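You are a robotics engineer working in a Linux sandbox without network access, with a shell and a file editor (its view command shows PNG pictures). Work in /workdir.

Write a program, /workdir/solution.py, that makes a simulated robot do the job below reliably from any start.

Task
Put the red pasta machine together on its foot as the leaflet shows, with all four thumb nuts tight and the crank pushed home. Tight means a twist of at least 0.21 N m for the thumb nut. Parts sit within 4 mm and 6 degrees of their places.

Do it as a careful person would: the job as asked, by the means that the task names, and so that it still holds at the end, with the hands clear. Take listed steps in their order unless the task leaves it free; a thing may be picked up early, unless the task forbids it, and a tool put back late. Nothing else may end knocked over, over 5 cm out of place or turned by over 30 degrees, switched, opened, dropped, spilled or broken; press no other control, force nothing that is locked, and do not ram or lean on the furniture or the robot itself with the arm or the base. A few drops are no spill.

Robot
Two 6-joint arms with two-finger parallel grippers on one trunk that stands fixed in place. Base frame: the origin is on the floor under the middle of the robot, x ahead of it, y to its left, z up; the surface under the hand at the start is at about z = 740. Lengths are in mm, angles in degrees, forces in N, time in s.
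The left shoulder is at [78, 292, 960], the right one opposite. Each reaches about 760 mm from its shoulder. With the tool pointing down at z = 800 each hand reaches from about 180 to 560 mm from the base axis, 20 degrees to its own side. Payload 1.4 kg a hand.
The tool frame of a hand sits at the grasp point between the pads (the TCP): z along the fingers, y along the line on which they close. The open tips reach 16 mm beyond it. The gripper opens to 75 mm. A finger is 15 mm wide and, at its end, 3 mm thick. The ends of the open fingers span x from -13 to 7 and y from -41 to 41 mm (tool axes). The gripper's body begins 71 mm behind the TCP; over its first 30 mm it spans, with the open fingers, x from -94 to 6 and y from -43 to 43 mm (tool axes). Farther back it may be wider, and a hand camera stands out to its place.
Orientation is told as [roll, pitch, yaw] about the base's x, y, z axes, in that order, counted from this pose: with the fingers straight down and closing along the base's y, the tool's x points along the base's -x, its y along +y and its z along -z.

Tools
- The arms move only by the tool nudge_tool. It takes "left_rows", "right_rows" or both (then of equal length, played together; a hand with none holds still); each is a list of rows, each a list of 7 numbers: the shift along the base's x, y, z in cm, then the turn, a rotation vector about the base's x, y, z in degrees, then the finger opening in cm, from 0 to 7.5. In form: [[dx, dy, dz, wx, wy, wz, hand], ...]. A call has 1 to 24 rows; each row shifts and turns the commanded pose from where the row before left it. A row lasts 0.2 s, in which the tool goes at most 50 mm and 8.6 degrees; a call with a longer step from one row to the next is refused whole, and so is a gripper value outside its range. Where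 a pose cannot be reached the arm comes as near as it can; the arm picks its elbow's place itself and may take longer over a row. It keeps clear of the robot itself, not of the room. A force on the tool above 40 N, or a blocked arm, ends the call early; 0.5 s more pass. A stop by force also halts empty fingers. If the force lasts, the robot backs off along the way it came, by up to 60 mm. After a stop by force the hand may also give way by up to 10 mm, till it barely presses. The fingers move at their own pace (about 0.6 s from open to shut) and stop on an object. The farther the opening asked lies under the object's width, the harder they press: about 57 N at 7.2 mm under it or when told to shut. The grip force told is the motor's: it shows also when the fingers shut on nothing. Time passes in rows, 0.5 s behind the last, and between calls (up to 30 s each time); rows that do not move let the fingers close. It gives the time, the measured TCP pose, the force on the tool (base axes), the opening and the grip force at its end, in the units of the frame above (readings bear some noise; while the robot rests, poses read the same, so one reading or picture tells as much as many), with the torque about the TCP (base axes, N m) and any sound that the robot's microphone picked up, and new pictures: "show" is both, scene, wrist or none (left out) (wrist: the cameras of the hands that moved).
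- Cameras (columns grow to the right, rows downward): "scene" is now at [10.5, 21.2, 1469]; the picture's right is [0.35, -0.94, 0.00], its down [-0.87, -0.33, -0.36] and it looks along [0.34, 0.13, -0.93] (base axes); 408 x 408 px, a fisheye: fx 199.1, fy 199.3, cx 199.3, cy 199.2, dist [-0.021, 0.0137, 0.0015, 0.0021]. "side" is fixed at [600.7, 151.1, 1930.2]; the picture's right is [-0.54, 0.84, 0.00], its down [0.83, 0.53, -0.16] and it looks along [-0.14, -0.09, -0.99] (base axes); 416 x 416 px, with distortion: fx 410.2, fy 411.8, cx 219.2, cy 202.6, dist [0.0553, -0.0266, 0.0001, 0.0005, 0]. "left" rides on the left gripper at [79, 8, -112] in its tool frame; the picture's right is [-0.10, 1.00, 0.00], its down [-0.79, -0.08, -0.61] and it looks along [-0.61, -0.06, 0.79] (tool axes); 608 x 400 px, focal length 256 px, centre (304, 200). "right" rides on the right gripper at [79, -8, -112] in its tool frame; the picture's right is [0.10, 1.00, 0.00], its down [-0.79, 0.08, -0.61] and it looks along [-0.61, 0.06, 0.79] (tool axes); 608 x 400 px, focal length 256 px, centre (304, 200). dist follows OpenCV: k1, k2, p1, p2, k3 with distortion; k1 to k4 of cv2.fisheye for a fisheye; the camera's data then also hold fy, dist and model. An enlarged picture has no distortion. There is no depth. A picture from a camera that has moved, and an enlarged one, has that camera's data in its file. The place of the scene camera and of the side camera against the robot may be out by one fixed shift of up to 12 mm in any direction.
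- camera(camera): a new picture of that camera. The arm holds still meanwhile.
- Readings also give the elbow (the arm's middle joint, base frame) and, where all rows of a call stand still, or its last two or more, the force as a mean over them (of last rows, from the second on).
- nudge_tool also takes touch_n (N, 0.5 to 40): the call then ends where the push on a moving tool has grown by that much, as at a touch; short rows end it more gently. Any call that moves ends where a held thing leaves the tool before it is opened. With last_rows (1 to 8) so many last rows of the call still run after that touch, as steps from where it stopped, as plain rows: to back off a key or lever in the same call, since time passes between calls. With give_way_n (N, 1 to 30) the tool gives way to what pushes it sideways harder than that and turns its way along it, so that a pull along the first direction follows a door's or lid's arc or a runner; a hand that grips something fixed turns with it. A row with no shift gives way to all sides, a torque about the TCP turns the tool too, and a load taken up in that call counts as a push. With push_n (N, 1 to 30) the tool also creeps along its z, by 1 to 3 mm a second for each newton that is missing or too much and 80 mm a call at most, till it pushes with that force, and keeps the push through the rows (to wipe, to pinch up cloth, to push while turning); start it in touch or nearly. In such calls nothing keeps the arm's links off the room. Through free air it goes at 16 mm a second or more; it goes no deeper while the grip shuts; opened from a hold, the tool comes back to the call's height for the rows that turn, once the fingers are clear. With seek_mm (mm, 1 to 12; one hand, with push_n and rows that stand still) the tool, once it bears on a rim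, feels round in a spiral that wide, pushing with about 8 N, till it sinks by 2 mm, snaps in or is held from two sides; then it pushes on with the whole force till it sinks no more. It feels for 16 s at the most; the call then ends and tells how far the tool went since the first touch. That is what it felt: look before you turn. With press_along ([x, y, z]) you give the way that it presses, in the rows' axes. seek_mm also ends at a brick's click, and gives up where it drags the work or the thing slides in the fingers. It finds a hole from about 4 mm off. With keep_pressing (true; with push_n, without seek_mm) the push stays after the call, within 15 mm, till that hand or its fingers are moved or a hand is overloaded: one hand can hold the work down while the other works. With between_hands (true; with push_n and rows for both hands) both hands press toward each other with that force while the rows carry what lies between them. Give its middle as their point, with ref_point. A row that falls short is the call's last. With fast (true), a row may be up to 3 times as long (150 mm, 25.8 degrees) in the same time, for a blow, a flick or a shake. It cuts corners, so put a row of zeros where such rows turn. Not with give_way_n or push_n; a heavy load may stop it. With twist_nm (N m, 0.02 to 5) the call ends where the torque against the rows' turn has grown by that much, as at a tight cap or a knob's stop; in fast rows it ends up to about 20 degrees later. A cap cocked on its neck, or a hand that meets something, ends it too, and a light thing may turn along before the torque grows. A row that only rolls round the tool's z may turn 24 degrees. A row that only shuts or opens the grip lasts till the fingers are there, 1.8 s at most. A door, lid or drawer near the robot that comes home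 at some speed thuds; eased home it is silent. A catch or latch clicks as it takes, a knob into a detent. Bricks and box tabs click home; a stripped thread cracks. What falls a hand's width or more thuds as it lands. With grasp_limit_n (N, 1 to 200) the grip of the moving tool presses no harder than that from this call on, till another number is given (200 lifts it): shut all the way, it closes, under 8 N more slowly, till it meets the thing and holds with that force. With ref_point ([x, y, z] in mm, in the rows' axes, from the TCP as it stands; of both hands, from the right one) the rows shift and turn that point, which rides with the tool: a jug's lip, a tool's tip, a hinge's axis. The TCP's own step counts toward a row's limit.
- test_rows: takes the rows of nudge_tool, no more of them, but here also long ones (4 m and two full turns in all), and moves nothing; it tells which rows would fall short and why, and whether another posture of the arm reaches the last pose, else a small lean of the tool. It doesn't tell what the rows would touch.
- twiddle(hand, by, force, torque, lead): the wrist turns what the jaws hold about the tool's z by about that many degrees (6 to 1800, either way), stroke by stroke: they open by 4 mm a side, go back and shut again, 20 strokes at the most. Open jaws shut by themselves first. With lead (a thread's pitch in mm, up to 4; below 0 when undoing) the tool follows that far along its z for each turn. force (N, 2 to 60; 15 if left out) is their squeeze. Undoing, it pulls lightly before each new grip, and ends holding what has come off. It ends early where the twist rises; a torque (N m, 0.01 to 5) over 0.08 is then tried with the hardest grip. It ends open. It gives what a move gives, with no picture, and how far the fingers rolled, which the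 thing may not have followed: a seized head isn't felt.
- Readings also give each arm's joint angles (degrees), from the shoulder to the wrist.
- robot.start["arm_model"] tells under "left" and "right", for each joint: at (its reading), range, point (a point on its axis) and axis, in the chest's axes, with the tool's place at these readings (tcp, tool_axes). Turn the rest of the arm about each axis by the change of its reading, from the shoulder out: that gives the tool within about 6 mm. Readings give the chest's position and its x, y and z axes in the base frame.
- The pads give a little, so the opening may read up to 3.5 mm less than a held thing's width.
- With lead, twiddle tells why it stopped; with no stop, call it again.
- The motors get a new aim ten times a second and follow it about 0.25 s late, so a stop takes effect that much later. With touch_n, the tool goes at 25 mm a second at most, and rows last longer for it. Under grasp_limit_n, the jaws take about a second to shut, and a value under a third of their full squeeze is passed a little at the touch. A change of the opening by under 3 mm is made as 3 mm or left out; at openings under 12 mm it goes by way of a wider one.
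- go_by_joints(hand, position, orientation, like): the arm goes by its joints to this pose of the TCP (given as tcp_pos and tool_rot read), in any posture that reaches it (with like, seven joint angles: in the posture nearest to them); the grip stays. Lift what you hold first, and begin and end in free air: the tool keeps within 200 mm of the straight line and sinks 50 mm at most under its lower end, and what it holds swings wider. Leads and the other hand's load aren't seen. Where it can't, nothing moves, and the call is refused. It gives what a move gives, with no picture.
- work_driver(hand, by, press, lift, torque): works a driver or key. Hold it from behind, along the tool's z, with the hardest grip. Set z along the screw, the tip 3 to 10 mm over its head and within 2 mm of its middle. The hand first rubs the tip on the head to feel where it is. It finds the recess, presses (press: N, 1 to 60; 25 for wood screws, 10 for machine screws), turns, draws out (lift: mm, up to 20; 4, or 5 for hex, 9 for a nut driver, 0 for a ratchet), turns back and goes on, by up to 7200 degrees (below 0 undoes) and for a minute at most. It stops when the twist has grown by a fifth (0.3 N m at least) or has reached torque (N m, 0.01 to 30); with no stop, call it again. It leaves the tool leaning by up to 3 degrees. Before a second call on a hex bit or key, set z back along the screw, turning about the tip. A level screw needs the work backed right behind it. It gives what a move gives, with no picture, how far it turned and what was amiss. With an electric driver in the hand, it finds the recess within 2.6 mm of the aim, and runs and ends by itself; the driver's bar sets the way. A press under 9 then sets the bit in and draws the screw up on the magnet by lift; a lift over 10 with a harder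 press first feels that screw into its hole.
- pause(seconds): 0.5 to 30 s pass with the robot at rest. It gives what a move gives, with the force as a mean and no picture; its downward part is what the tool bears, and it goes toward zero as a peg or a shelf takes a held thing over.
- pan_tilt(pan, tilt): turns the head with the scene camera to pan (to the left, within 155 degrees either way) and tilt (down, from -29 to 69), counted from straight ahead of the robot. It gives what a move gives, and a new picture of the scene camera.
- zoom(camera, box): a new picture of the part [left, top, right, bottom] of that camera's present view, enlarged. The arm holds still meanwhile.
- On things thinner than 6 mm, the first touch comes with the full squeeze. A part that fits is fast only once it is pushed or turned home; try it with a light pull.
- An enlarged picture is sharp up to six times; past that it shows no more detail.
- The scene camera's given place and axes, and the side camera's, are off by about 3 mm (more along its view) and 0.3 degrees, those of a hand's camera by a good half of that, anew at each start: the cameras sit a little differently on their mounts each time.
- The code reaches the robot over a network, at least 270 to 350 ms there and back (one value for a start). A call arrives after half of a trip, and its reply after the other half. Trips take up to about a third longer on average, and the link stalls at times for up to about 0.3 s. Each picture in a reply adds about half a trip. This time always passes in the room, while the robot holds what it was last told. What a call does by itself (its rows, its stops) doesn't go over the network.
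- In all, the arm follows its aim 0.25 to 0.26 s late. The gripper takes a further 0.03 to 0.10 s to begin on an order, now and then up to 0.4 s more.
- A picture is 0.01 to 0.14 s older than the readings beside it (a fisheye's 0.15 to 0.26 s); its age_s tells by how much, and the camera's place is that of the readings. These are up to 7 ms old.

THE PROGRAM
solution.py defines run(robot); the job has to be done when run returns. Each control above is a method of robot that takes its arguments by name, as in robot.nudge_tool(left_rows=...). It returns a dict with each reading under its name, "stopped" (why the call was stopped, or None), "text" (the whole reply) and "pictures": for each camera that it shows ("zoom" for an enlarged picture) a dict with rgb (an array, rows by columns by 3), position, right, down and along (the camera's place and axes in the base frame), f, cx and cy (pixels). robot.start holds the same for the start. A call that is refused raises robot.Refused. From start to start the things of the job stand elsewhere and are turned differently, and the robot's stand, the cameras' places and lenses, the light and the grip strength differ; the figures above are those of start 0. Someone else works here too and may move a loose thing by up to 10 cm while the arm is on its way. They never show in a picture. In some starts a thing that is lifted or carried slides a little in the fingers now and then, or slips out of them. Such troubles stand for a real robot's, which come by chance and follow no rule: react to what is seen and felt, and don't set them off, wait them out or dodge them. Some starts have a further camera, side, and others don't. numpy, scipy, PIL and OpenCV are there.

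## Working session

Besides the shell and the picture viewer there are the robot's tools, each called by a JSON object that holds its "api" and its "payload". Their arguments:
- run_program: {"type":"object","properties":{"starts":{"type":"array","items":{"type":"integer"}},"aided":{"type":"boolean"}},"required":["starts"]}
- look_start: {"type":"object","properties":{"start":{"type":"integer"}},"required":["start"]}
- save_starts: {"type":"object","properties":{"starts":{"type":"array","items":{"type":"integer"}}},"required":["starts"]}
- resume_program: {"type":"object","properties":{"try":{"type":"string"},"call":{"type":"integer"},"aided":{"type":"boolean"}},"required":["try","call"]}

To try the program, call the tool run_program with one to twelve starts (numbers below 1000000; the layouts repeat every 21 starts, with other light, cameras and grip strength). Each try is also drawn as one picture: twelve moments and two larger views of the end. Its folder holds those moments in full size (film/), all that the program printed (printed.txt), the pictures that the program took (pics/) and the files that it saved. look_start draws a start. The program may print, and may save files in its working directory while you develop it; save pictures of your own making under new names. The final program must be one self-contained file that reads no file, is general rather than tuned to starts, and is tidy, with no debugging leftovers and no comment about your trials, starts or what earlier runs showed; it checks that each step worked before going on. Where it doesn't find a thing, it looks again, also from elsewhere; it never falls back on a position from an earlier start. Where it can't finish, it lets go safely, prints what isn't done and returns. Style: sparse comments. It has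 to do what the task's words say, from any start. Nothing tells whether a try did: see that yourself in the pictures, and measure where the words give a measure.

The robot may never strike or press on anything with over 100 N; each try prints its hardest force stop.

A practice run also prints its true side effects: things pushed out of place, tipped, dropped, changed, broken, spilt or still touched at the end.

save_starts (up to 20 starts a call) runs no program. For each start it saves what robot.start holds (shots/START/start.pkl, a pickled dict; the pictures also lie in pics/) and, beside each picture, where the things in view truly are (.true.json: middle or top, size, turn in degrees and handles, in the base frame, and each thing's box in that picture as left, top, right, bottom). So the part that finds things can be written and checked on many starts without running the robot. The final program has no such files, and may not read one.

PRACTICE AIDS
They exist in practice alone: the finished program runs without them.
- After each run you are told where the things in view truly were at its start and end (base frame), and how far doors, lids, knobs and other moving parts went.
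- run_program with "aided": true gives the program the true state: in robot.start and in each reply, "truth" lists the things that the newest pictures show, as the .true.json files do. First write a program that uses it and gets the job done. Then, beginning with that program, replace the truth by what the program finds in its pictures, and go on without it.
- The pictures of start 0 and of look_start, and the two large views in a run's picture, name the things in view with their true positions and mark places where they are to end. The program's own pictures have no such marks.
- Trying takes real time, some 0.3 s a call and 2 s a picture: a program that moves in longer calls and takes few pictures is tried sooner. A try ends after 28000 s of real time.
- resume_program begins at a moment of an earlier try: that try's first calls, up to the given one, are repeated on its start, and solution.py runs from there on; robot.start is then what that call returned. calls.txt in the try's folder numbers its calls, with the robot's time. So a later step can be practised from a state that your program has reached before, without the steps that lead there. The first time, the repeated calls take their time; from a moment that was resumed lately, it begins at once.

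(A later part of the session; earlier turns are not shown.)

```bash
cd /workdir && wc -l src/*.py && cat src/g_plan.py
```

```text
   103 src/a_math.py
    92 src/b_shapes.py
   120 src/c_parts.py
   345 src/d_arm.py
   239 src/e_view.py
   259 src/f_bench.py
   637 src/g_plan.py
   309 src/h_eyes.py
   523 src/i_hands.py
   199 src/j_job.py
  2826 total


# ---------------------------------------------------------------- grasps

PINCH, TIPS = np.array([-1.0, 0.0, 9.0]), np.array([0.0, 0.0, 16.0])
LENS, GAZE = np.array([79.0, 0.0, -112.0]), np.array([-0.61, 0.0, 0.79])
HANDLE = np.array([0.0, -30.0, -58.4])
X, Y, Z = EYE


def finger_balls():
    """Balls that fill a finger: centre, radius and the margin to keep."""
    balls = []
    for z in (14.5, 11.5, 8, 4, -1, -7, -14, -23, -34, -46, -58):
        far, inner, outer = (np.interp(-z, -FINGER[:, 0], FINGER[:, i]) for i in (1, 2, 3))
        r = (outer - inner) / 2
        count = int((FINGER_EDGE - far - 2 * r) / (1.6 * r + 2)) + 2
        balls += [(x, inner + r, z, r, 0.04 * (14.5 - z)) for x in np.linspace(far + r, FINGER_EDGE - r, count)]
    return np.array(balls)


FINGER_BALLS = finger_balls()
# Link, centre and radius with the margin to keep.
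ARM_BALLS = np.array([(6, x, y, -77, 17) for x in np.linspace(-83, -5, 5) for y in np.linspace(-34, 34, 5)]
                     + [(6, -44, 0, z, 36) for z in (-105, -130, -155)] + [(6, -84, 0, -95, 20), (6, 85, 0, -120, 24)]
                     + [(6, x, 0, -122, 13) for x in (0, 18, 36, 54)]
                     + [(4, 0, 0, 0, 46), (3, 70, 0, -74, 50), (3, 60, 0, -30, 48), (3, 0, 0, 0, 50), (2, 0, 0, 0, 55)]
                     + [(2, x, 0, 60, 48) for x in (40, 90, 140, 190)] + [(1, 0, 0, z, 52) for z in (80, 140, 200)], float)


def carried(places, points):
    """Points as each of an array of poses carries them."""
    return np.einsum('nij,kj->nki', places[:, :3, :3], points, optimize=True) + places[:, None, :3, 3]


def finger_centres(tools, widths):
    sides = [carried(tools, FINGER_BALLS[:, :3] * (1, s, 1)) + (s * widths / 2 * tools[:, :3, 1].T).T[:, None] for s in BOTH]
    return np.concatenate(sides, 1)


def arm_balls(arm, q, widths):
    """Centres and radii of balls that fill an arm in each of the postures q, its fingers at each of the widths."""
    links = arm.links(q)
    centres = [carried(links[k], ARM_BALLS[ARM_BALLS[:, 0] == k, 1:4]) for k in (6, 4, 3, 2, 1)]
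    centres += [finger_centres(links[6], w + np.zeros(len(q))) for w in widths]
    return np.concatenate(centres, 1), np.r_[ARM_BALLS[:, 4], np.tile(FINGER_BALLS[:, 3] + FINGER_BALLS[:, 4], 2 * len(widths))]


def gaps_between(moving, still):
    return np.array([(cdist(centres, still[0][0]) - moving[1][:, None] - still[1]).min() for centres in moving[0]])


def sites(kind):
    """Where a part can be pinched: point, closing axis, width, cost, and whether that serves only to fetch it."""
    def signed(*values):
        return sorted({s * v for v in values for s in BOTH})

    def around(point, axis, width, cost, step=15, rough=False):
        return [(point, rot(axis * a) @ X, width, cost, rough) for a in range(0, 180, step)]

    if kind in FRAMES:
        return ([((x, 0, z), Y, 22, abs(x) / 12 + (z > 50), abs(x) > 35) for x in signed(0, 16, 30, 47) for z in (54, 47)]
                + [((x, 0, 31), Y, 22, 4, True) for x in signed(47)]
                + [((0, 19, 30), X, 32 if kind == 'dial frame' else 22, 5, True), ((0, -2, 31), Z, 62, 5, False)])
    if kind == 'chute':
        return [((0, y, z), X, 52, abs(y) / 12 + z - 9, abs(y) > 45) for y in signed(0, 20, 40, 58) for z in (8, 9.5, 11)]
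    if kind == 'scraper':
        return ([((0, y, z), X, 4, abs(y) / 20 + z / 3 - 3, abs(y) > 50) for y in signed(0, 20, 40, 66) for z in (10, 12)]
                + [((x, y, 7.5), Z, 15, 5, abs(y) > 50) for x in signed(3) for y in signed(0, 40, 64)])
    if kind == 'bearing':
        return ([((x, 0, z), Y, 14, 1.5 * (x == 0) + z / 4 - 5, False) for x in signed(0, 6.5) for z in (21, 24)]
                + [((0, 0, z), X, 23, 2, False) for z in (12, 22)] + [((0, 0, 6), Y, 14, 2, False), ((0, 0, 15), Z, 30, 4, True)])
    if kind == 'roller':
        return [s for y in signed(0, 14, 35, 62) for s in around((0, y, 0), Y, 25, abs(y) / 7, 12, abs(y) > 20)]
    if kind == 'yoke':
        return ([((x, 0, 24.5), Y, 22, abs(x) / 12, abs(x) > 35) for x in signed(0, 16, 30, 47)]
                + [((x, 0, 26.4), Z, 11, 5, False) for x in signed(14)])
    if kind == 'nut':
        return around((0, 0, 12), Z, 27.5, 0) + [((0, 0, 8.5), Z, 17, 3, True)]
    if kind == 'hopper':
        return ([((0, y, z), Y, 3.2, 1, False) for y in signed(71.7) for z in (24, 28)]
                + [((0, y, 33), X, 58.8, 1 + abs(y) / 20, False) for y in signed(0, 25, 50)]
                + [((s * 25.2, y, 28), ry(s * 20) @ X, 2.6, 3 + abs(y) / 25, False) for s in BOTH for y in signed(0, 40)])
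    return (around((0, -9, 0), Y, 20, 2, 15, True) + around(HANDLE, Y, 19.2, 1, 10) + around(HANDLE - 16 * Y, Y, 19.2, 2, 10)
            + [((0, -7.5, z), Y, 4.7, 2, True) for z in (-20, -32)])


class Grasps:
    """Tool poses in a part's frame that pinch it without touching it elsewhere."""

    def __init__(self, kind):
        rows = []
        for point, axis, width, cost, rough in sites(kind):
            first = unit(np.cross(axis, Z if abs(axis[2]) < 0.999 else Y))
            backs = (0,) if kind == 'chute' else (0, 3)
            for along, y, back in itertools.product([rot(axis * a) @ first for a in range(0, 360, 9)], (axis, -axis), backs):
                turn = np.c_[np.cross(y, along), y, along]
                rows.append((pose(turn, point - turn @ PINCH - back * along), width, cost + back / 2, rough))
        tools, widths, costs, rough = map(np.array, zip(*rows))
        free = (SHAPES[kind].distance(finger_centres(tools, widths + 4)) > np.tile(FINGER_BALLS[:, 3], 2) + 0.3).all(1)
        near = ARM_BALLS[ARM_BALLS[:, 0] == 6]
        free &= (SHAPES[kind].distance(carried(tools, near[:, 1:4])) > near[:, 4]).all(1)
        if kind == 'scraper':
            ends = carried(np.linalg.inv(tools), np.array([(0, -83, 7), (0, 83, 7)])) - LENS
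            costs = costs + 4 * ~((unit(ends) @ GAZE > 0.82) & (ends[..., 0] > -70)).any(1)
        self.tools, self.widths, self.costs, self.rough = tools[free], widths[free], costs[free], rough[free]
        self.grips, self.spans, self.scooping = self.tools, self.widths, False

    def slanted(self, shape, reached):
        """The same grips, taken at a slant: the part turns as the pads close on it."""
        angles = np.array([(a, b) for a in (0, -15, 15, -29, 29, -42, 42) for b in (0, -20, 20, -40, 40) if 0 < np.hypot(a, b) < 52])
        tools = self.tools[:, None] @ np.array([nudged(np.eye(4), (0, 0, 0, a, 0, b), PINCH) for a, b in angles])
        i, j = np.nonzero(reached(tools))
        tools, spans, caught = tools[i, j], np.full(len(i), np.inf), np.zeros((len(i), 2), bool)
        pads = np.tile((FINGER_BALLS[:, 2] < 10) & (FINGER_BALLS[:, 2] > -8), 2)
        for extra in np.arange(44, -8, -4):
            gaps = shape.distance(finger_centres(tools, (self.widths[i] + extra).clip(0))) - np.tile(FINGER_BALLS[:, 3], 2)
            spans = np.where((gaps.min(1) > -0.3) & ((extra == 44) | (spans == self.widths[i] + extra + 4)), self.widths[i] + extra, spans)
            caught |= (pads & (gaps < -0.5)).reshape(len(i), 2, len(FINGER_BALLS)).any(2)
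        good = caught.all(1) & (spans < 68)
        other, i, j = copy.copy(self), i[good], j[good]
        other.tools, other.spans, other.grips, other.widths = tools[good], spans[good], self.tools[i], self.widths[i]
        other.costs, other.rough = self.costs[i] + 2 + (norm(angles[j] * (1, 0.7), axis=1) / 13) ** 2, np.ones(len(i), bool)
        return other

    def scooped(self):
        """Grips with which a hand that lies on its side tips a standing scraper onto its lower finger."""
        tips, rows = carried(self.tools, TIPS[None])[:, 0], []
        for i in np.flatnonzero((self.widths == 4) & (self.tools[:, 2, 2] < -0.999) & (np.abs(tips[:, 2] - 5) < 0.1)):
            for s, tilt, yaw in itertools.product(BOTH, (30, 38, 46, 52, 55, 58, 61), (0, -11, 11)):
                turn = rz(yaw) @ ry(s * tilt) @ self.tools[i, :3, :3]
                lower = (-5 * np.sign(turn[0, 2]), tips[i, 1], 0.5 + 2.8 * abs(turn[2, 1]))
                tool = pose(turn, lower + 5 * np.sign(turn[2, 1]) * turn[:, 1] - turn @ TIPS)
                rows.append((tool, self.tools[i], self.costs[i] + 8 - abs(tips[i, 1]) / 12 + (tilt / 20) ** 2 + abs(yaw) / 7 + 40 * (tilt > 56)))
        other = copy.copy(self)
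        other.tools, other.grips, other.costs = map(np.array, zip(*rows))
        other.widths, other.spans, other.rough, other.scooping = *(np.full(len(rows), value) for value in (4, 4, True)), True
        return other


def way_out(tools):
    """The steepest way up that keeps the fingers in their planes."""
    y = tools[..., :3, 1]
    return unit(UP - y * y[..., 2:] - 0.05 * tools[..., :3, 2])


def raised(tools, by):
    tools = tools.copy()
    tools[..., :3, 3] += by
    return tools


# ---------------------------------------------------------------- planning

ROOMY, HOVER, OTHER_ARM = 10.0, 45.0, 265.0
PARK = np.array([-8.0, -25, 108, 75, 90, 0])
ALOFT = np.array([-6.0, -25, 100, 25, 90, 0])
MEETING = np.array([380.0, 0, 960])


class Target:
    """A pose to bring a part to, from so far along a direction; the hand may have to shift on from there."""

    def __init__(self, place, cost=0.0, entry=30.0, way=UP, seat=None, turned=False, onward=None):
        self.place, self.cost, self.entry, self.way = place, cost, entry, way
        self.seat, self.final, self.turned, self.onward = seat, seat is not None, turned, onward

    def gate(self):
        return shifted(self.place, (self.entry - 14) * self.way)

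    def adopt(self, place, axis):
        """Takes over how a part is turned about an axis round which it looks the same."""
        turn = pose(rot(axis * (rotvec(inv(self.place) @ place) @ axis)))
        self.place, self.seat = self.place @ turn, self.seat @ turn


class Move:
    """A pinch, told in the part's frame, and where the part goes with it."""

    def __init__(self, arm, grasps, index, gap, target, cost):
        self.arm, self.gap, self.target, self.cost = arm, gap, target, cost
        self.tool, self.grip, self.rough = grasps.tools[index], grasps.grips[index], grasps.rough[index]
        self.width, self.span, self.scooping = grasps.widths[index], grasps.spans[index], grasps.scooping


Push = collections.namedtuple('Push', 'cost arm tool normal width shift at')


def pushed(thing, at, shift):
    """Where a part gets when a point of it is shifted over the table; pushed off its middle, it trails round."""
    point = apply(thing.place, at)
    out = (point - thing.middle()) * (1, 1, 0)
    out *= 1 + (0.6 * thing.shape.radius) ** 2 / max(out @ out, 1)
    turn = np.degrees(np.arctan2(np.cross(out, shift)[2], 1e-3 + out @ (out + shift)))
    return nudged(thing.place, np.r_[shift, turn * UP], point)


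def stroke_costs(wrist, reached):
    """The cost of a short stroke from each of the evenly turned poses along the last axis, going clockwise."""
    free, steps = reached, 0
    for k in range(1, 11):
        free = free & np.roll(reached & (np.abs(wrist - np.roll(wrist, -1, -1)) < 60), k, -1)
        steps = steps + free
    return np.where(steps >= 3, 0.6 * (10 - steps), np.inf)


class Planner:
    def __init__(self, bench, arms):
        self.bench, self.arms, self.known = bench, arms, {}

    def grasps(self, kind):
            self.known[kind] = Grasps(kind)
        return self.known[kind]

    def clearance(self, centres, radii, but=(), cap=ROOMY, table=True):
        """The least gap, up to cap, between each row of balls and the room."""
        points, radii = centres.reshape(-1, 3), np.broadcast_to(radii, centres.shape[:2]).ravel()
        above = points[:, 2] - TABLE_Z - radii
        gaps = np.minimum(cap, above + np.minimum(3, 3 * above + 2)) if table else np.full(len(points), float(cap))
        for normal, level in self.bench.walls:
            gaps = np.minimum(gaps, level - 5 - points @ normal - radii)
        x, y, z = points.T.copy()
        for shape, place in self.bench.bodies(but) + [(TRUNK, np.eye(4))]:
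            corners = apply(place, shape.corners)
            low, high, reach = corners.min(0), corners.max(0), radii + cap
            i = np.flatnonzero((z - reach < high[2]) & (y - reach < high[1]) & (y + reach > low[1]))
            i = i[(x[i] - reach[i] < high[0]) & (x[i] + reach[i] > low[0])]
            local = apply(inv(place), points[i])
            for piece in shape.pieces if len(i) else []:
                j = np.flatnonzero(np.maximum(piece.low - local, local - piece.high).max(1) < reach[i])
                gaps[i[j]] = np.minimum(gaps[i[j]], piece.distance(local[j]) - radii[i[j]])
        return gaps.reshape(centres.shape[:2]).min(1)

    def arm_clearance(self, arm, q, widths, but=(), cap=ROOMY, load=None):
        """The same for an arm in each of the postures q, its fingers at each of the widths, with a load in its hand."""
        centres, radii = arm_balls(arm, q, widths)
        room = np.minimum(self.clearance(centres, radii, but, cap), (centres[..., 1] * arm.side - radii).min(1) + OTHER_ARM)
        for other in self.arms:
            if other is not arm and other.held:
                room = np.minimum(room, gaps_between((centres, radii), arm_balls(other, other.q[None], [other.width])))
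        return room if load is None else np.minimum(room, self.clearance(carried(arm.tool(q), load), 2.0, but, cap))

    def route(self, arm, goal, opening):
        """The corners of a way through joint space that keeps clear of the room."""
        held = [arm.held] if arm.held else []
        load = apply(arm.in_hand, arm.held.shape.at[::len(arm.held.shape.at) // 90]) if held else None
        widths, nodes = {arm.width, max(opening, arm.width)}, [arm.q, goal]
        for q in nodes[:2]:
            tool = arm.tool(q)
            back = unit((arm.tool(PARK)[:3, 3] - tool[:3, 3]) * (1, 1, 0))
            options = [arm.joints(shifted(tool, up * UP + pull * back)) for up, pull in ((45, 0), (100, 15), (160, 70))]
            options += [q - (0, a, 0, 0, 0, 0) for a in (7, 18)] + [np.r_[q[0], PARK[1:k], q[k:]] for k in (4, 6)]
            nodes += [option for option in options if slack(option) > 2]
        nodes = np.array(nodes + [PARK])
        ends = arm.tool(nodes[:2])[:, :3, 3]
        rooms = self.arm_clearance(arm, nodes[:2], widths, held, 28, load)
        costs = norm((nodes[:, None] - nodes) * (8, 8, 7, 6, 5, 5), axis=2) / 40 + 3
        checked = set()
        while True:
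            before, way = dijkstra(costs, indices=1, return_predecessors=True)[1], [0]
            while way[-1] != 1:
                way.append(before[way[-1]])
            fresh = {tuple(sorted(edge)) for edge in zip(way, way[1:])} - checked
< truncated lines 277-420 >
...3 - np.einsum('nij,ij->n', good[:, :3, :3], spot.place[:3, :3])
                         + norm(good[:, :3, 3] - spot.place[:3, 3], axis=1) / 150).min() if len(good) else 0
                cost = 25 + 3 * apart
            spot.cost += cost
        return spots

    def stroke(self, nut):
        """The arm and the tool poses of the longest stroke that turns a nut clockwise on its stud."""
        best = (0, None, None)
        for arm, tilt in itertools.product(self.arms, range(-54, 55, 9)):
            turns = [rz(a) @ ry(tilt) @ DOWN for a in range(0, -720, -6)]
            tools = np.array([pose(turn, apply(nut.place, (0, 0, 12)) - turn @ PINCH) for turn in turns])
            q, cost = self.strain(arm, tools, -10 * UP, 40, 8)
            free = np.isfinite(cost)
            if free.any():
                free[free] = self.arm_clearance(arm, q[free], [28, 48], [nut], 6) > 0.5
            first = 0
            for i in np.flatnonzero(free):
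                first = first if i and free[i - 1] and np.abs(q[i] - q[i - 1]).max() < 25 else i
                start = max(first, i - 32)
                worth = (i - start) / (1 + cost[start:i + 1].mean() / 12)
                best = max(best, (worth, arm, tools[start:i + 1]), key=lambda b: b[0])
        if not best[0]:
            raise Trouble('the nut cannot be turned')
        return best[1:]

    def pushing_grip(self, crank, seat):
        """The arm and the grip on the crank's hub with which it is best pushed in."""
        grasps, push, best = self.grasps('crank'), np.r_[seat[:3, 1], 0, 0, 0], (np.inf, None, None)
        among = np.flatnonzero(norm(carried(grasps.tools, PINCH[None])[:, 0, ::2], axis=1) < 4)
        for arm in self.arms:
            costs = self.picks(arm, crank, seat, grasps, among)[0] / 3 + crank.shunned(arm, grasps.tools[among])
            for i in np.flatnonzero(np.isfinite(costs)):
                q = arm.joints(seat @ grasps.tools[among[i]])
                cost = costs[i] + 100 * np.abs(torques(arm.side, q, seat[:3, 3], push)[3:]).max() + (16 - slack(q)).clip(0)
                best = min(best, (cost, arm, grasps.tools[among[i]]), key=lambda b: b[0])
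        if best[1] is None:
            raise Trouble('the crank cannot be pushed')
        return best[1:]

    def plan(self, thing, goals, aside=False):
        """The next move for a part: to its goal or, where that is out of reach or awkward, to a better place."""
        grasps = self.grasps(thing.kind)
        options = self.pickable(thing, grasps, thing.place)
        direct = None if aside else self.best_move(thing, grasps, options, goals)
        if direct and direct.cost < 13 + 6 * (thing.moves + (thing.kind == 'crank')):
            return direct
        moves, tiers = [direct], [(grasps, options)]
        if min((costs[0] for _, costs, _ in options.values()), default=np.inf) > 14 and thing.kind not in ROUND:
            standing = thing.kind == 'scraper' and thing.place[2, 2] > 0.9
            awkward = [grasps.slanted(thing.shape, lambda tools: self.within_reach(thing.place @ tools, 0.3 if standing else 1))]
            awkward += [grasps.scooped()] if standing else []
            tiers += [(others, self.pickable(thing, others, thing.place)) for others in awkward]
        spots = any(options for _, options in tiers) and self.waystations(thing, goals)
        moves += [self.best_move(thing, grasps, options, spots, 120) for grasps, options in tiers if spots]
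        return min(filter(None, moves), key=lambda move: move.cost + move.target.final * (3 - 6 * thing.moves), default=None)

    def within_reach(self, tools, most_tilt):
        low = carried(tools.reshape(-1, 4, 4), LOWEST)[..., 2].min(1).reshape(tools.shape[:-2]) < TABLE_Z
        reached = np.any([np.isfinite(self.strain(arm, tools, HOVER * UP)[1]) for arm in self.arms], 0)
        return reached & ~low & (np.abs(tools[..., 2, 1]) <= most_tilt)

    def handover(self, giver, taker):
        """The posture in which one hand best holds out a scraper, and how the other takes it by its faces."""
        thing, grasps = giver.held, self.grasps('scraper')
        apart = np.abs(carried(grasps.tools, PINCH[None])[:, 0, 1] - apply(inv(giver.in_hand), PINCH)[1])
        among = np.flatnonzero((grasps.widths == 4) & (grasps.tools[:, 2, 2] < -0.85) & (apart > 35))
        turns = itertools.product(range(0, 360, 15), (-20, 0, 20), (-55, -45, -35, 35, 45, 55))
        places = np.array([pose(rz(yaw) @ rx(pitch) @ ry(roll), MEETING) for yaw, pitch, roll in turns])
        postures, costs = self.strain(giver, places @ inv(giver.in_hand), HOVER * UP, 45, 10)
        q, more = self.strain(taker, places[:, None] @ grasps.tools[among], HOVER * UP, 45, 10)
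        costs, best = costs[:, None] + more + grasps.costs[among] + thing.shunned(taker, grasps.tools[among]), (np.inf,)
        for i in np.argsort(costs.min(1))[:20]:
            j = np.argsort(costs[i])[:min(np.isfinite(costs[i]).sum(), 40)]
            if len(j) and self.arm_clearance(giver, postures[i][None], [33], [thing], 20)[0] > 15:
                room = np.minimum(gaps_between(arm_balls(taker, q[i, j], [22]), arm_balls(giver, postures[i][None], [33])),
                                  self.arm_clearance(taker, q[i, j], [22], [thing], 20))
                total = costs[i, j] + np.where(room > 6, 80 / room.clip(6), np.inf)
                best = min(best, (total.min(), postures[i], among[j[np.argmin(total)]]), key=lambda b: b[0])
        if np.isinf(best[0]):
            raise Trouble('the scraper cannot be handed over')
        return best[1], Move(taker, grasps, best[2], 9, None, best[0])

    def drag(self, thing):
        """The cost of sliding a part to where it can be pinched, and the first push on the way there."""
        start, queue, visited = thing.place, [(0.0, 0.0, thing.place, None, False)], []
        points = [thing.shape.middle + y * Y for y in ((0, -64, 64) if thing.kind == 'scraper' else (0,))]
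        while queue and len(visited) < 24:
            _, cost, place, first, there = queue.pop(int(np.argmin([entry[0] for entry in queue])))
            if there:
                return cost, first
            if any(norm(offset(place, other)) < 14 for other in visited):
                continue
            visited.append(place)
            thing.place = place
            hardship = self.hardship(thing, place) if first else np.inf
            if np.isfinite(hardship):
                queue.append((0.4 * (cost + 1.5 * hardship) - 6, cost + 1.5 * hardship, place, first, True))
            tries = itertools.product(range(0, 360, 15), points) if hardship > 12 else []
            for push in [p for a, at in tries for p in self.pushes(thing, rz(a) @ X, at, self.arms)]:
                (x, y, _), total = apply(place, push.at) + push.shift, cost + push.cost + 3
                behind, beside, _ = apply(inv(self.bench.foot.place), (x, y, 0))
                remote = max(np.hypot(x - 60, abs(y) - 300) - 590, 0) / 4 + max(190 - abs(beside), 0) / 4 * (behind > 0)
                queue.append((0.4 * total + remote, total, pushed(thing, push.at, push.shift), first or push, False))
            thing.place = start
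        return min([(cost, first) for _, cost, _, first, there in queue if there], key=lambda r: r[0], default=(np.inf, None))

    def pushes(self, thing, way, at, arms, like=None):
        """The best pushes along a way through a point of a part, one for each arm and length; a given tool pose is best kept."""
        points, heading = apply(thing.place, thing.shape.at), rz(np.degrees(np.arctan2(way[1], way[0])))
        at_end = norm(at - thing.shape.middle) > 1
        if at_end and abs(way @ thing.place[:3, 1]) > 0.72:
            return []
        track = carried(np.array([pushed(thing, at, far * way) for far in PUSH_LENGTHS]), thing.shape.at[::len(points) // 60])
        lane = np.where(self.bench.on_table(track, 20).all(1), self.clearance(track, 0, [thing], 25, False), -np.inf)
        lengths, found = PUSH_LENGTHS[np.cumprod(lane > min(3, lane[0] - 1)) > 0][:5 if at_end else None], []
        points, normals = points[np.abs((points - apply(thing.place, at)) @ heading[:, 1]) < 2], PUSH_NORMALS @ heading.T
        tools = raised(pose(heading) @ PUSH_TOOLS, points[np.argmin(normals @ points.T, 1)])
        costs = PUSH_COSTS if like is None else PUSH_COSTS + 5 * norm(tools[:, :3, :3] - like[:3, :3], axis=(1, 2))
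        for arm in arms if len(lengths) > 1 else []:
            i, worst, cramped = np.arange(len(tools)), np.zeros(len(tools)), np.zeros(len(tools))
            for far, spare in zip(lengths, lane):
                q, strain = self.strain(arm, raised(tools[i], far * way - 5 * (not far) * normals[i]), 38 * UP, 25, 2)
                worst[i] = np.maximum(worst[i], strain)
                chosen = np.argsort((costs + worst + cramped)[i])[:min(np.isfinite(strain).sum(), 150 if far else 1200)]
                i, q = i[chosen], q[chosen]
                if len(i):
                    room = self.arm_clearance(arm, q, [PUSH_WIDTHS[i]], [thing] * bool(far), 6)
                    cramped[i] = np.maximum(cramped[i], 0.8 + ((6 - room) / 2.6) ** 3)
                    i = i[room > -4]
                if not len(i):
                    break
                if far:
                    total = (costs * (0.6 + far / 100) + worst + cramped)[i] + 20 / max(spare, 2)
                    total += 5 * self.unseen(thing, apply(thing.place, at), raised(tools[i], 25 * UP))
                    k = i[np.argmin(total)]
                    found.append(Push(total.min(), arm, tools[k], normals[k], PUSH_WIDTHS[k], far * way, at))
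        return found


def push_poses():
    """Tool poses that touch the origin to push it along x: with the back of the shut fingers, or with both as a fork."""
    backs = [(ry(-12) @ rz(-90 * s) @ DOWN, (x, s * np.interp(-z, -FINGER[:, 0], FINGER[:, 3]), z), 0, cost)
             for s in BOTH for x, z, cost in ((1.5, 12, 12), (-1, 9, 5), (-4, 4, 2), (-7, -2, 0))]
    forks = [(rz(180) @ DOWN, (FINGER_EDGE, 0, 8), 14, 1), (ry(-42) @ DOWN, (-13, 0, 8), 14, 1),
             (ry(-90) @ DOWN, (-1, 0, 16), 14, 3), (rx(180) @ ry(-90) @ DOWN, (1, 0, 16), 14, 3)]
    rows = []
    for (square, contact, width, cost), slope, yaw in itertools.product(
            backs + forks, (14, 17, 20, 23, 26, 30, *range(35, 100, 7)), (0, -13, 13)):
        for swing in range(-24, 25, 8) if width else range(-63, 64, 9):
            face = rz(yaw) @ ry(90 - slope)
            turn, skew = face @ rx(swing) @ square, abs(yaw) / 5 + (swing / 12) ** 2 * bool(width)
            rows.append((pose(turn, -turn @ contact), face[:, 0], width,
                         cost + skew + (max(36 - slope, 0) / 7) ** 2 + max(slope - 70, 0) / 7))
    return map(np.array, zip(*rows))


PUSH_TOOLS, PUSH_NORMALS, PUSH_WIDTHS, PUSH_COSTS = push_poses()
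PUSH_LENGTHS = np.array([0, 15, 30, 50, 70, 95, 120.0])
RANDOM = np.random.default_rng(1)
# The corners of the hand that can be lowest.
LOWEST = np.array([(6, 0, 16), (-6, 0, 16), (-25, 0, -5), (-65, 0, -38), (-100, 0, -62), (110, 0, -105)], float)


# ---------------------------------------------------------------- the leaflet's steps

# Per part: how far from its seat it meets narrow places, with how much it feels along x and y at each,
# and how closely it has to be aimed at the first.
GATES = {'dial frame': ({STUD_TOP: (1, 1)}, (1.2, 1.2, 1, 2, 2, 1.5)), 'crank frame': ({STUD_TOP: (1, 1)}, (1.2, 1.2, 1, 2, 2, 1.5)),
         'chute': ({62: (0.4, 1), 4: (1, 0.4)}, (2, 1.0, 1, 2.5, 3, 1.2)),
         'scraper': ({22: (1, 0.4), 12: (0.5, 1)}, (1.1, 1.2, 1, 0.7, 4, 0.5)),
         'bearing': ({10: (1, 1)}, (1.0, 1.0, 1, 2.5, 2.5, 1.5)),
         'roller': ({18: (1, 0.6), 6.4: (0.4, 1)}, (1.3, 1.0, 1, 1.5, 8, 0.8)),
         'yoke': ({41.5: (1, 1)}, (1.2, 1.2, 1, 2, 2, 1.5)), 'nut': ({9.5: (1, 1)}, (0.8, 0.8, 1, 2.5, 2.5, 20)),
         'hopper': ({9: (1, 1)}, (1.3, 1.3, 1, 1.5, 3, 0.9)), 'crank': ({21.4: (1, 1)}, (1.2, 1, 1.2, 2, 10, 2))}


ROUND = {'nut': Z, 'roller': Y, 'crank': Y}


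def misfit(thing, seat):
    """How far a part is from its seat; 1 is as far as may be. Studs and pins leave it little room sideways."""
    turn = rotvec(inv(seat) @ thing.place) * (1 - ROUND.get(thing.kind, 0))
    off = thing.middle() - apply(seat, thing.shape.middle)
    sideways = 5.5 if thing.kind in (*FRAMES, 'yoke', 'hopper') else 3.4
    return max(norm(off[:2]) / sideways, off[2] / (9.5 if thing.kind == 'nut' else 4.3), -off[2] / 6, norm(turn) / 5)


def lead_ins(kind):
    """Ways into a close fit, told at its gate: the pose to land in, then stages of pose, sideways wrench and rows.

    Held askew, the part dips a corner in, and is pushed along till the walls line it up."""
    def dipped(turn, corner, at):
        return pose(turn, at - turn @ corner)

    ways = []
    for a, b in itertools.product(BOTH, BOTH) if kind == 'bearing' else ():
        first = dipped(ry(4.5 * a) @ rx(-6.5 * b), (11.5 * a, 7 * b, 0), (9.9 * a, 5.4 * b, -1.3))
        push = np.array([2.4 * a, 2.4 * b, 0, 0, 0, 0])
        ways.append((first, [(shifted(first, (2 * a, 2 * b, -2.5)), push, 9), (pose(EYE, -5 * UP), push / 2, 5)]))
    for a in BOTH if kind == 'scraper' else ():
        first, push = dipped(ry(22 * a), (2 * a, 0, 0), (0, 0, -0.5)), np.array([2.0 * a, 0, 0, 0, 0, 0])
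        ways.append((first, [(shifted(first, (1.5 * a, 0, -3)), push, 7), (pose(EYE, (0.5 * a, 0, -5)), push / 2, 8)]))
    return ways


def goals_for(kind, seat):
    """The poses in which a part sits right, or from which it drops or swings into its seat."""
    entry = max(GATES[kind][0]) + 14
    if kind == 'crank':
        turned = {a: seat @ pose(ry(a)) for a in range(-110, 111, 10)}
        return [Target(place, abs(a) / 14, entry, -seat[:3, 1], place,
                       onward=apply(turned[np.clip(a, -30, 30)], HANDLE) - apply(place, HANDLE)) for a, place in turned.items()]
    turns = [rz(a) for a in range(0, 360, 15 if kind == 'nut' else PERIOD.get(kind, 360))]
    if kind == 'roller':
        turns = [turn @ ry(a) for turn in turns for a in range(-60, 61, 12)]
    drops = {'chute': (0, 2, 4, 6), 'roller': (0, 6, 12)}.get(kind, (0,))
    return [Target(seat @ pose(turn, drop * UP), drop / 3, entry - drop, UP, seat @ pose(turn), kind == 'nut')
            for turn in turns for drop in drops]


STEPS = [[('dial frame', (0, STUD_Y, 0), 0), ('crank frame', (0, -STUD_Y, 0), 180)],
         [('chute', (0, 0, 0), 0)],
         [('scraper', (a * ROLLER_X, 0, 40), 0) for a in (1, -1)],
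         [('bearing', (a * ROLLER_X, b * STUD_Y, 52), 0) for a in (1, -1) for b in BOTH],
         [('roller', (a * ROLLER_X, 0, 68.1), 0) for a in (1, -1)],
         [('yoke', (0, b * STUD_Y, FRAME_TOP), 0) for b in BOTH],
         [('nut', (a * STUD_X, b * STUD_Y, YOKE_TOP), 0) for a in (1, -1) for b in BOTH],
         [('hopper', (0, 0, YOKE_TOP - 8.2), 0)],
         [('crank', (0, -110, 30), 0)]]
```

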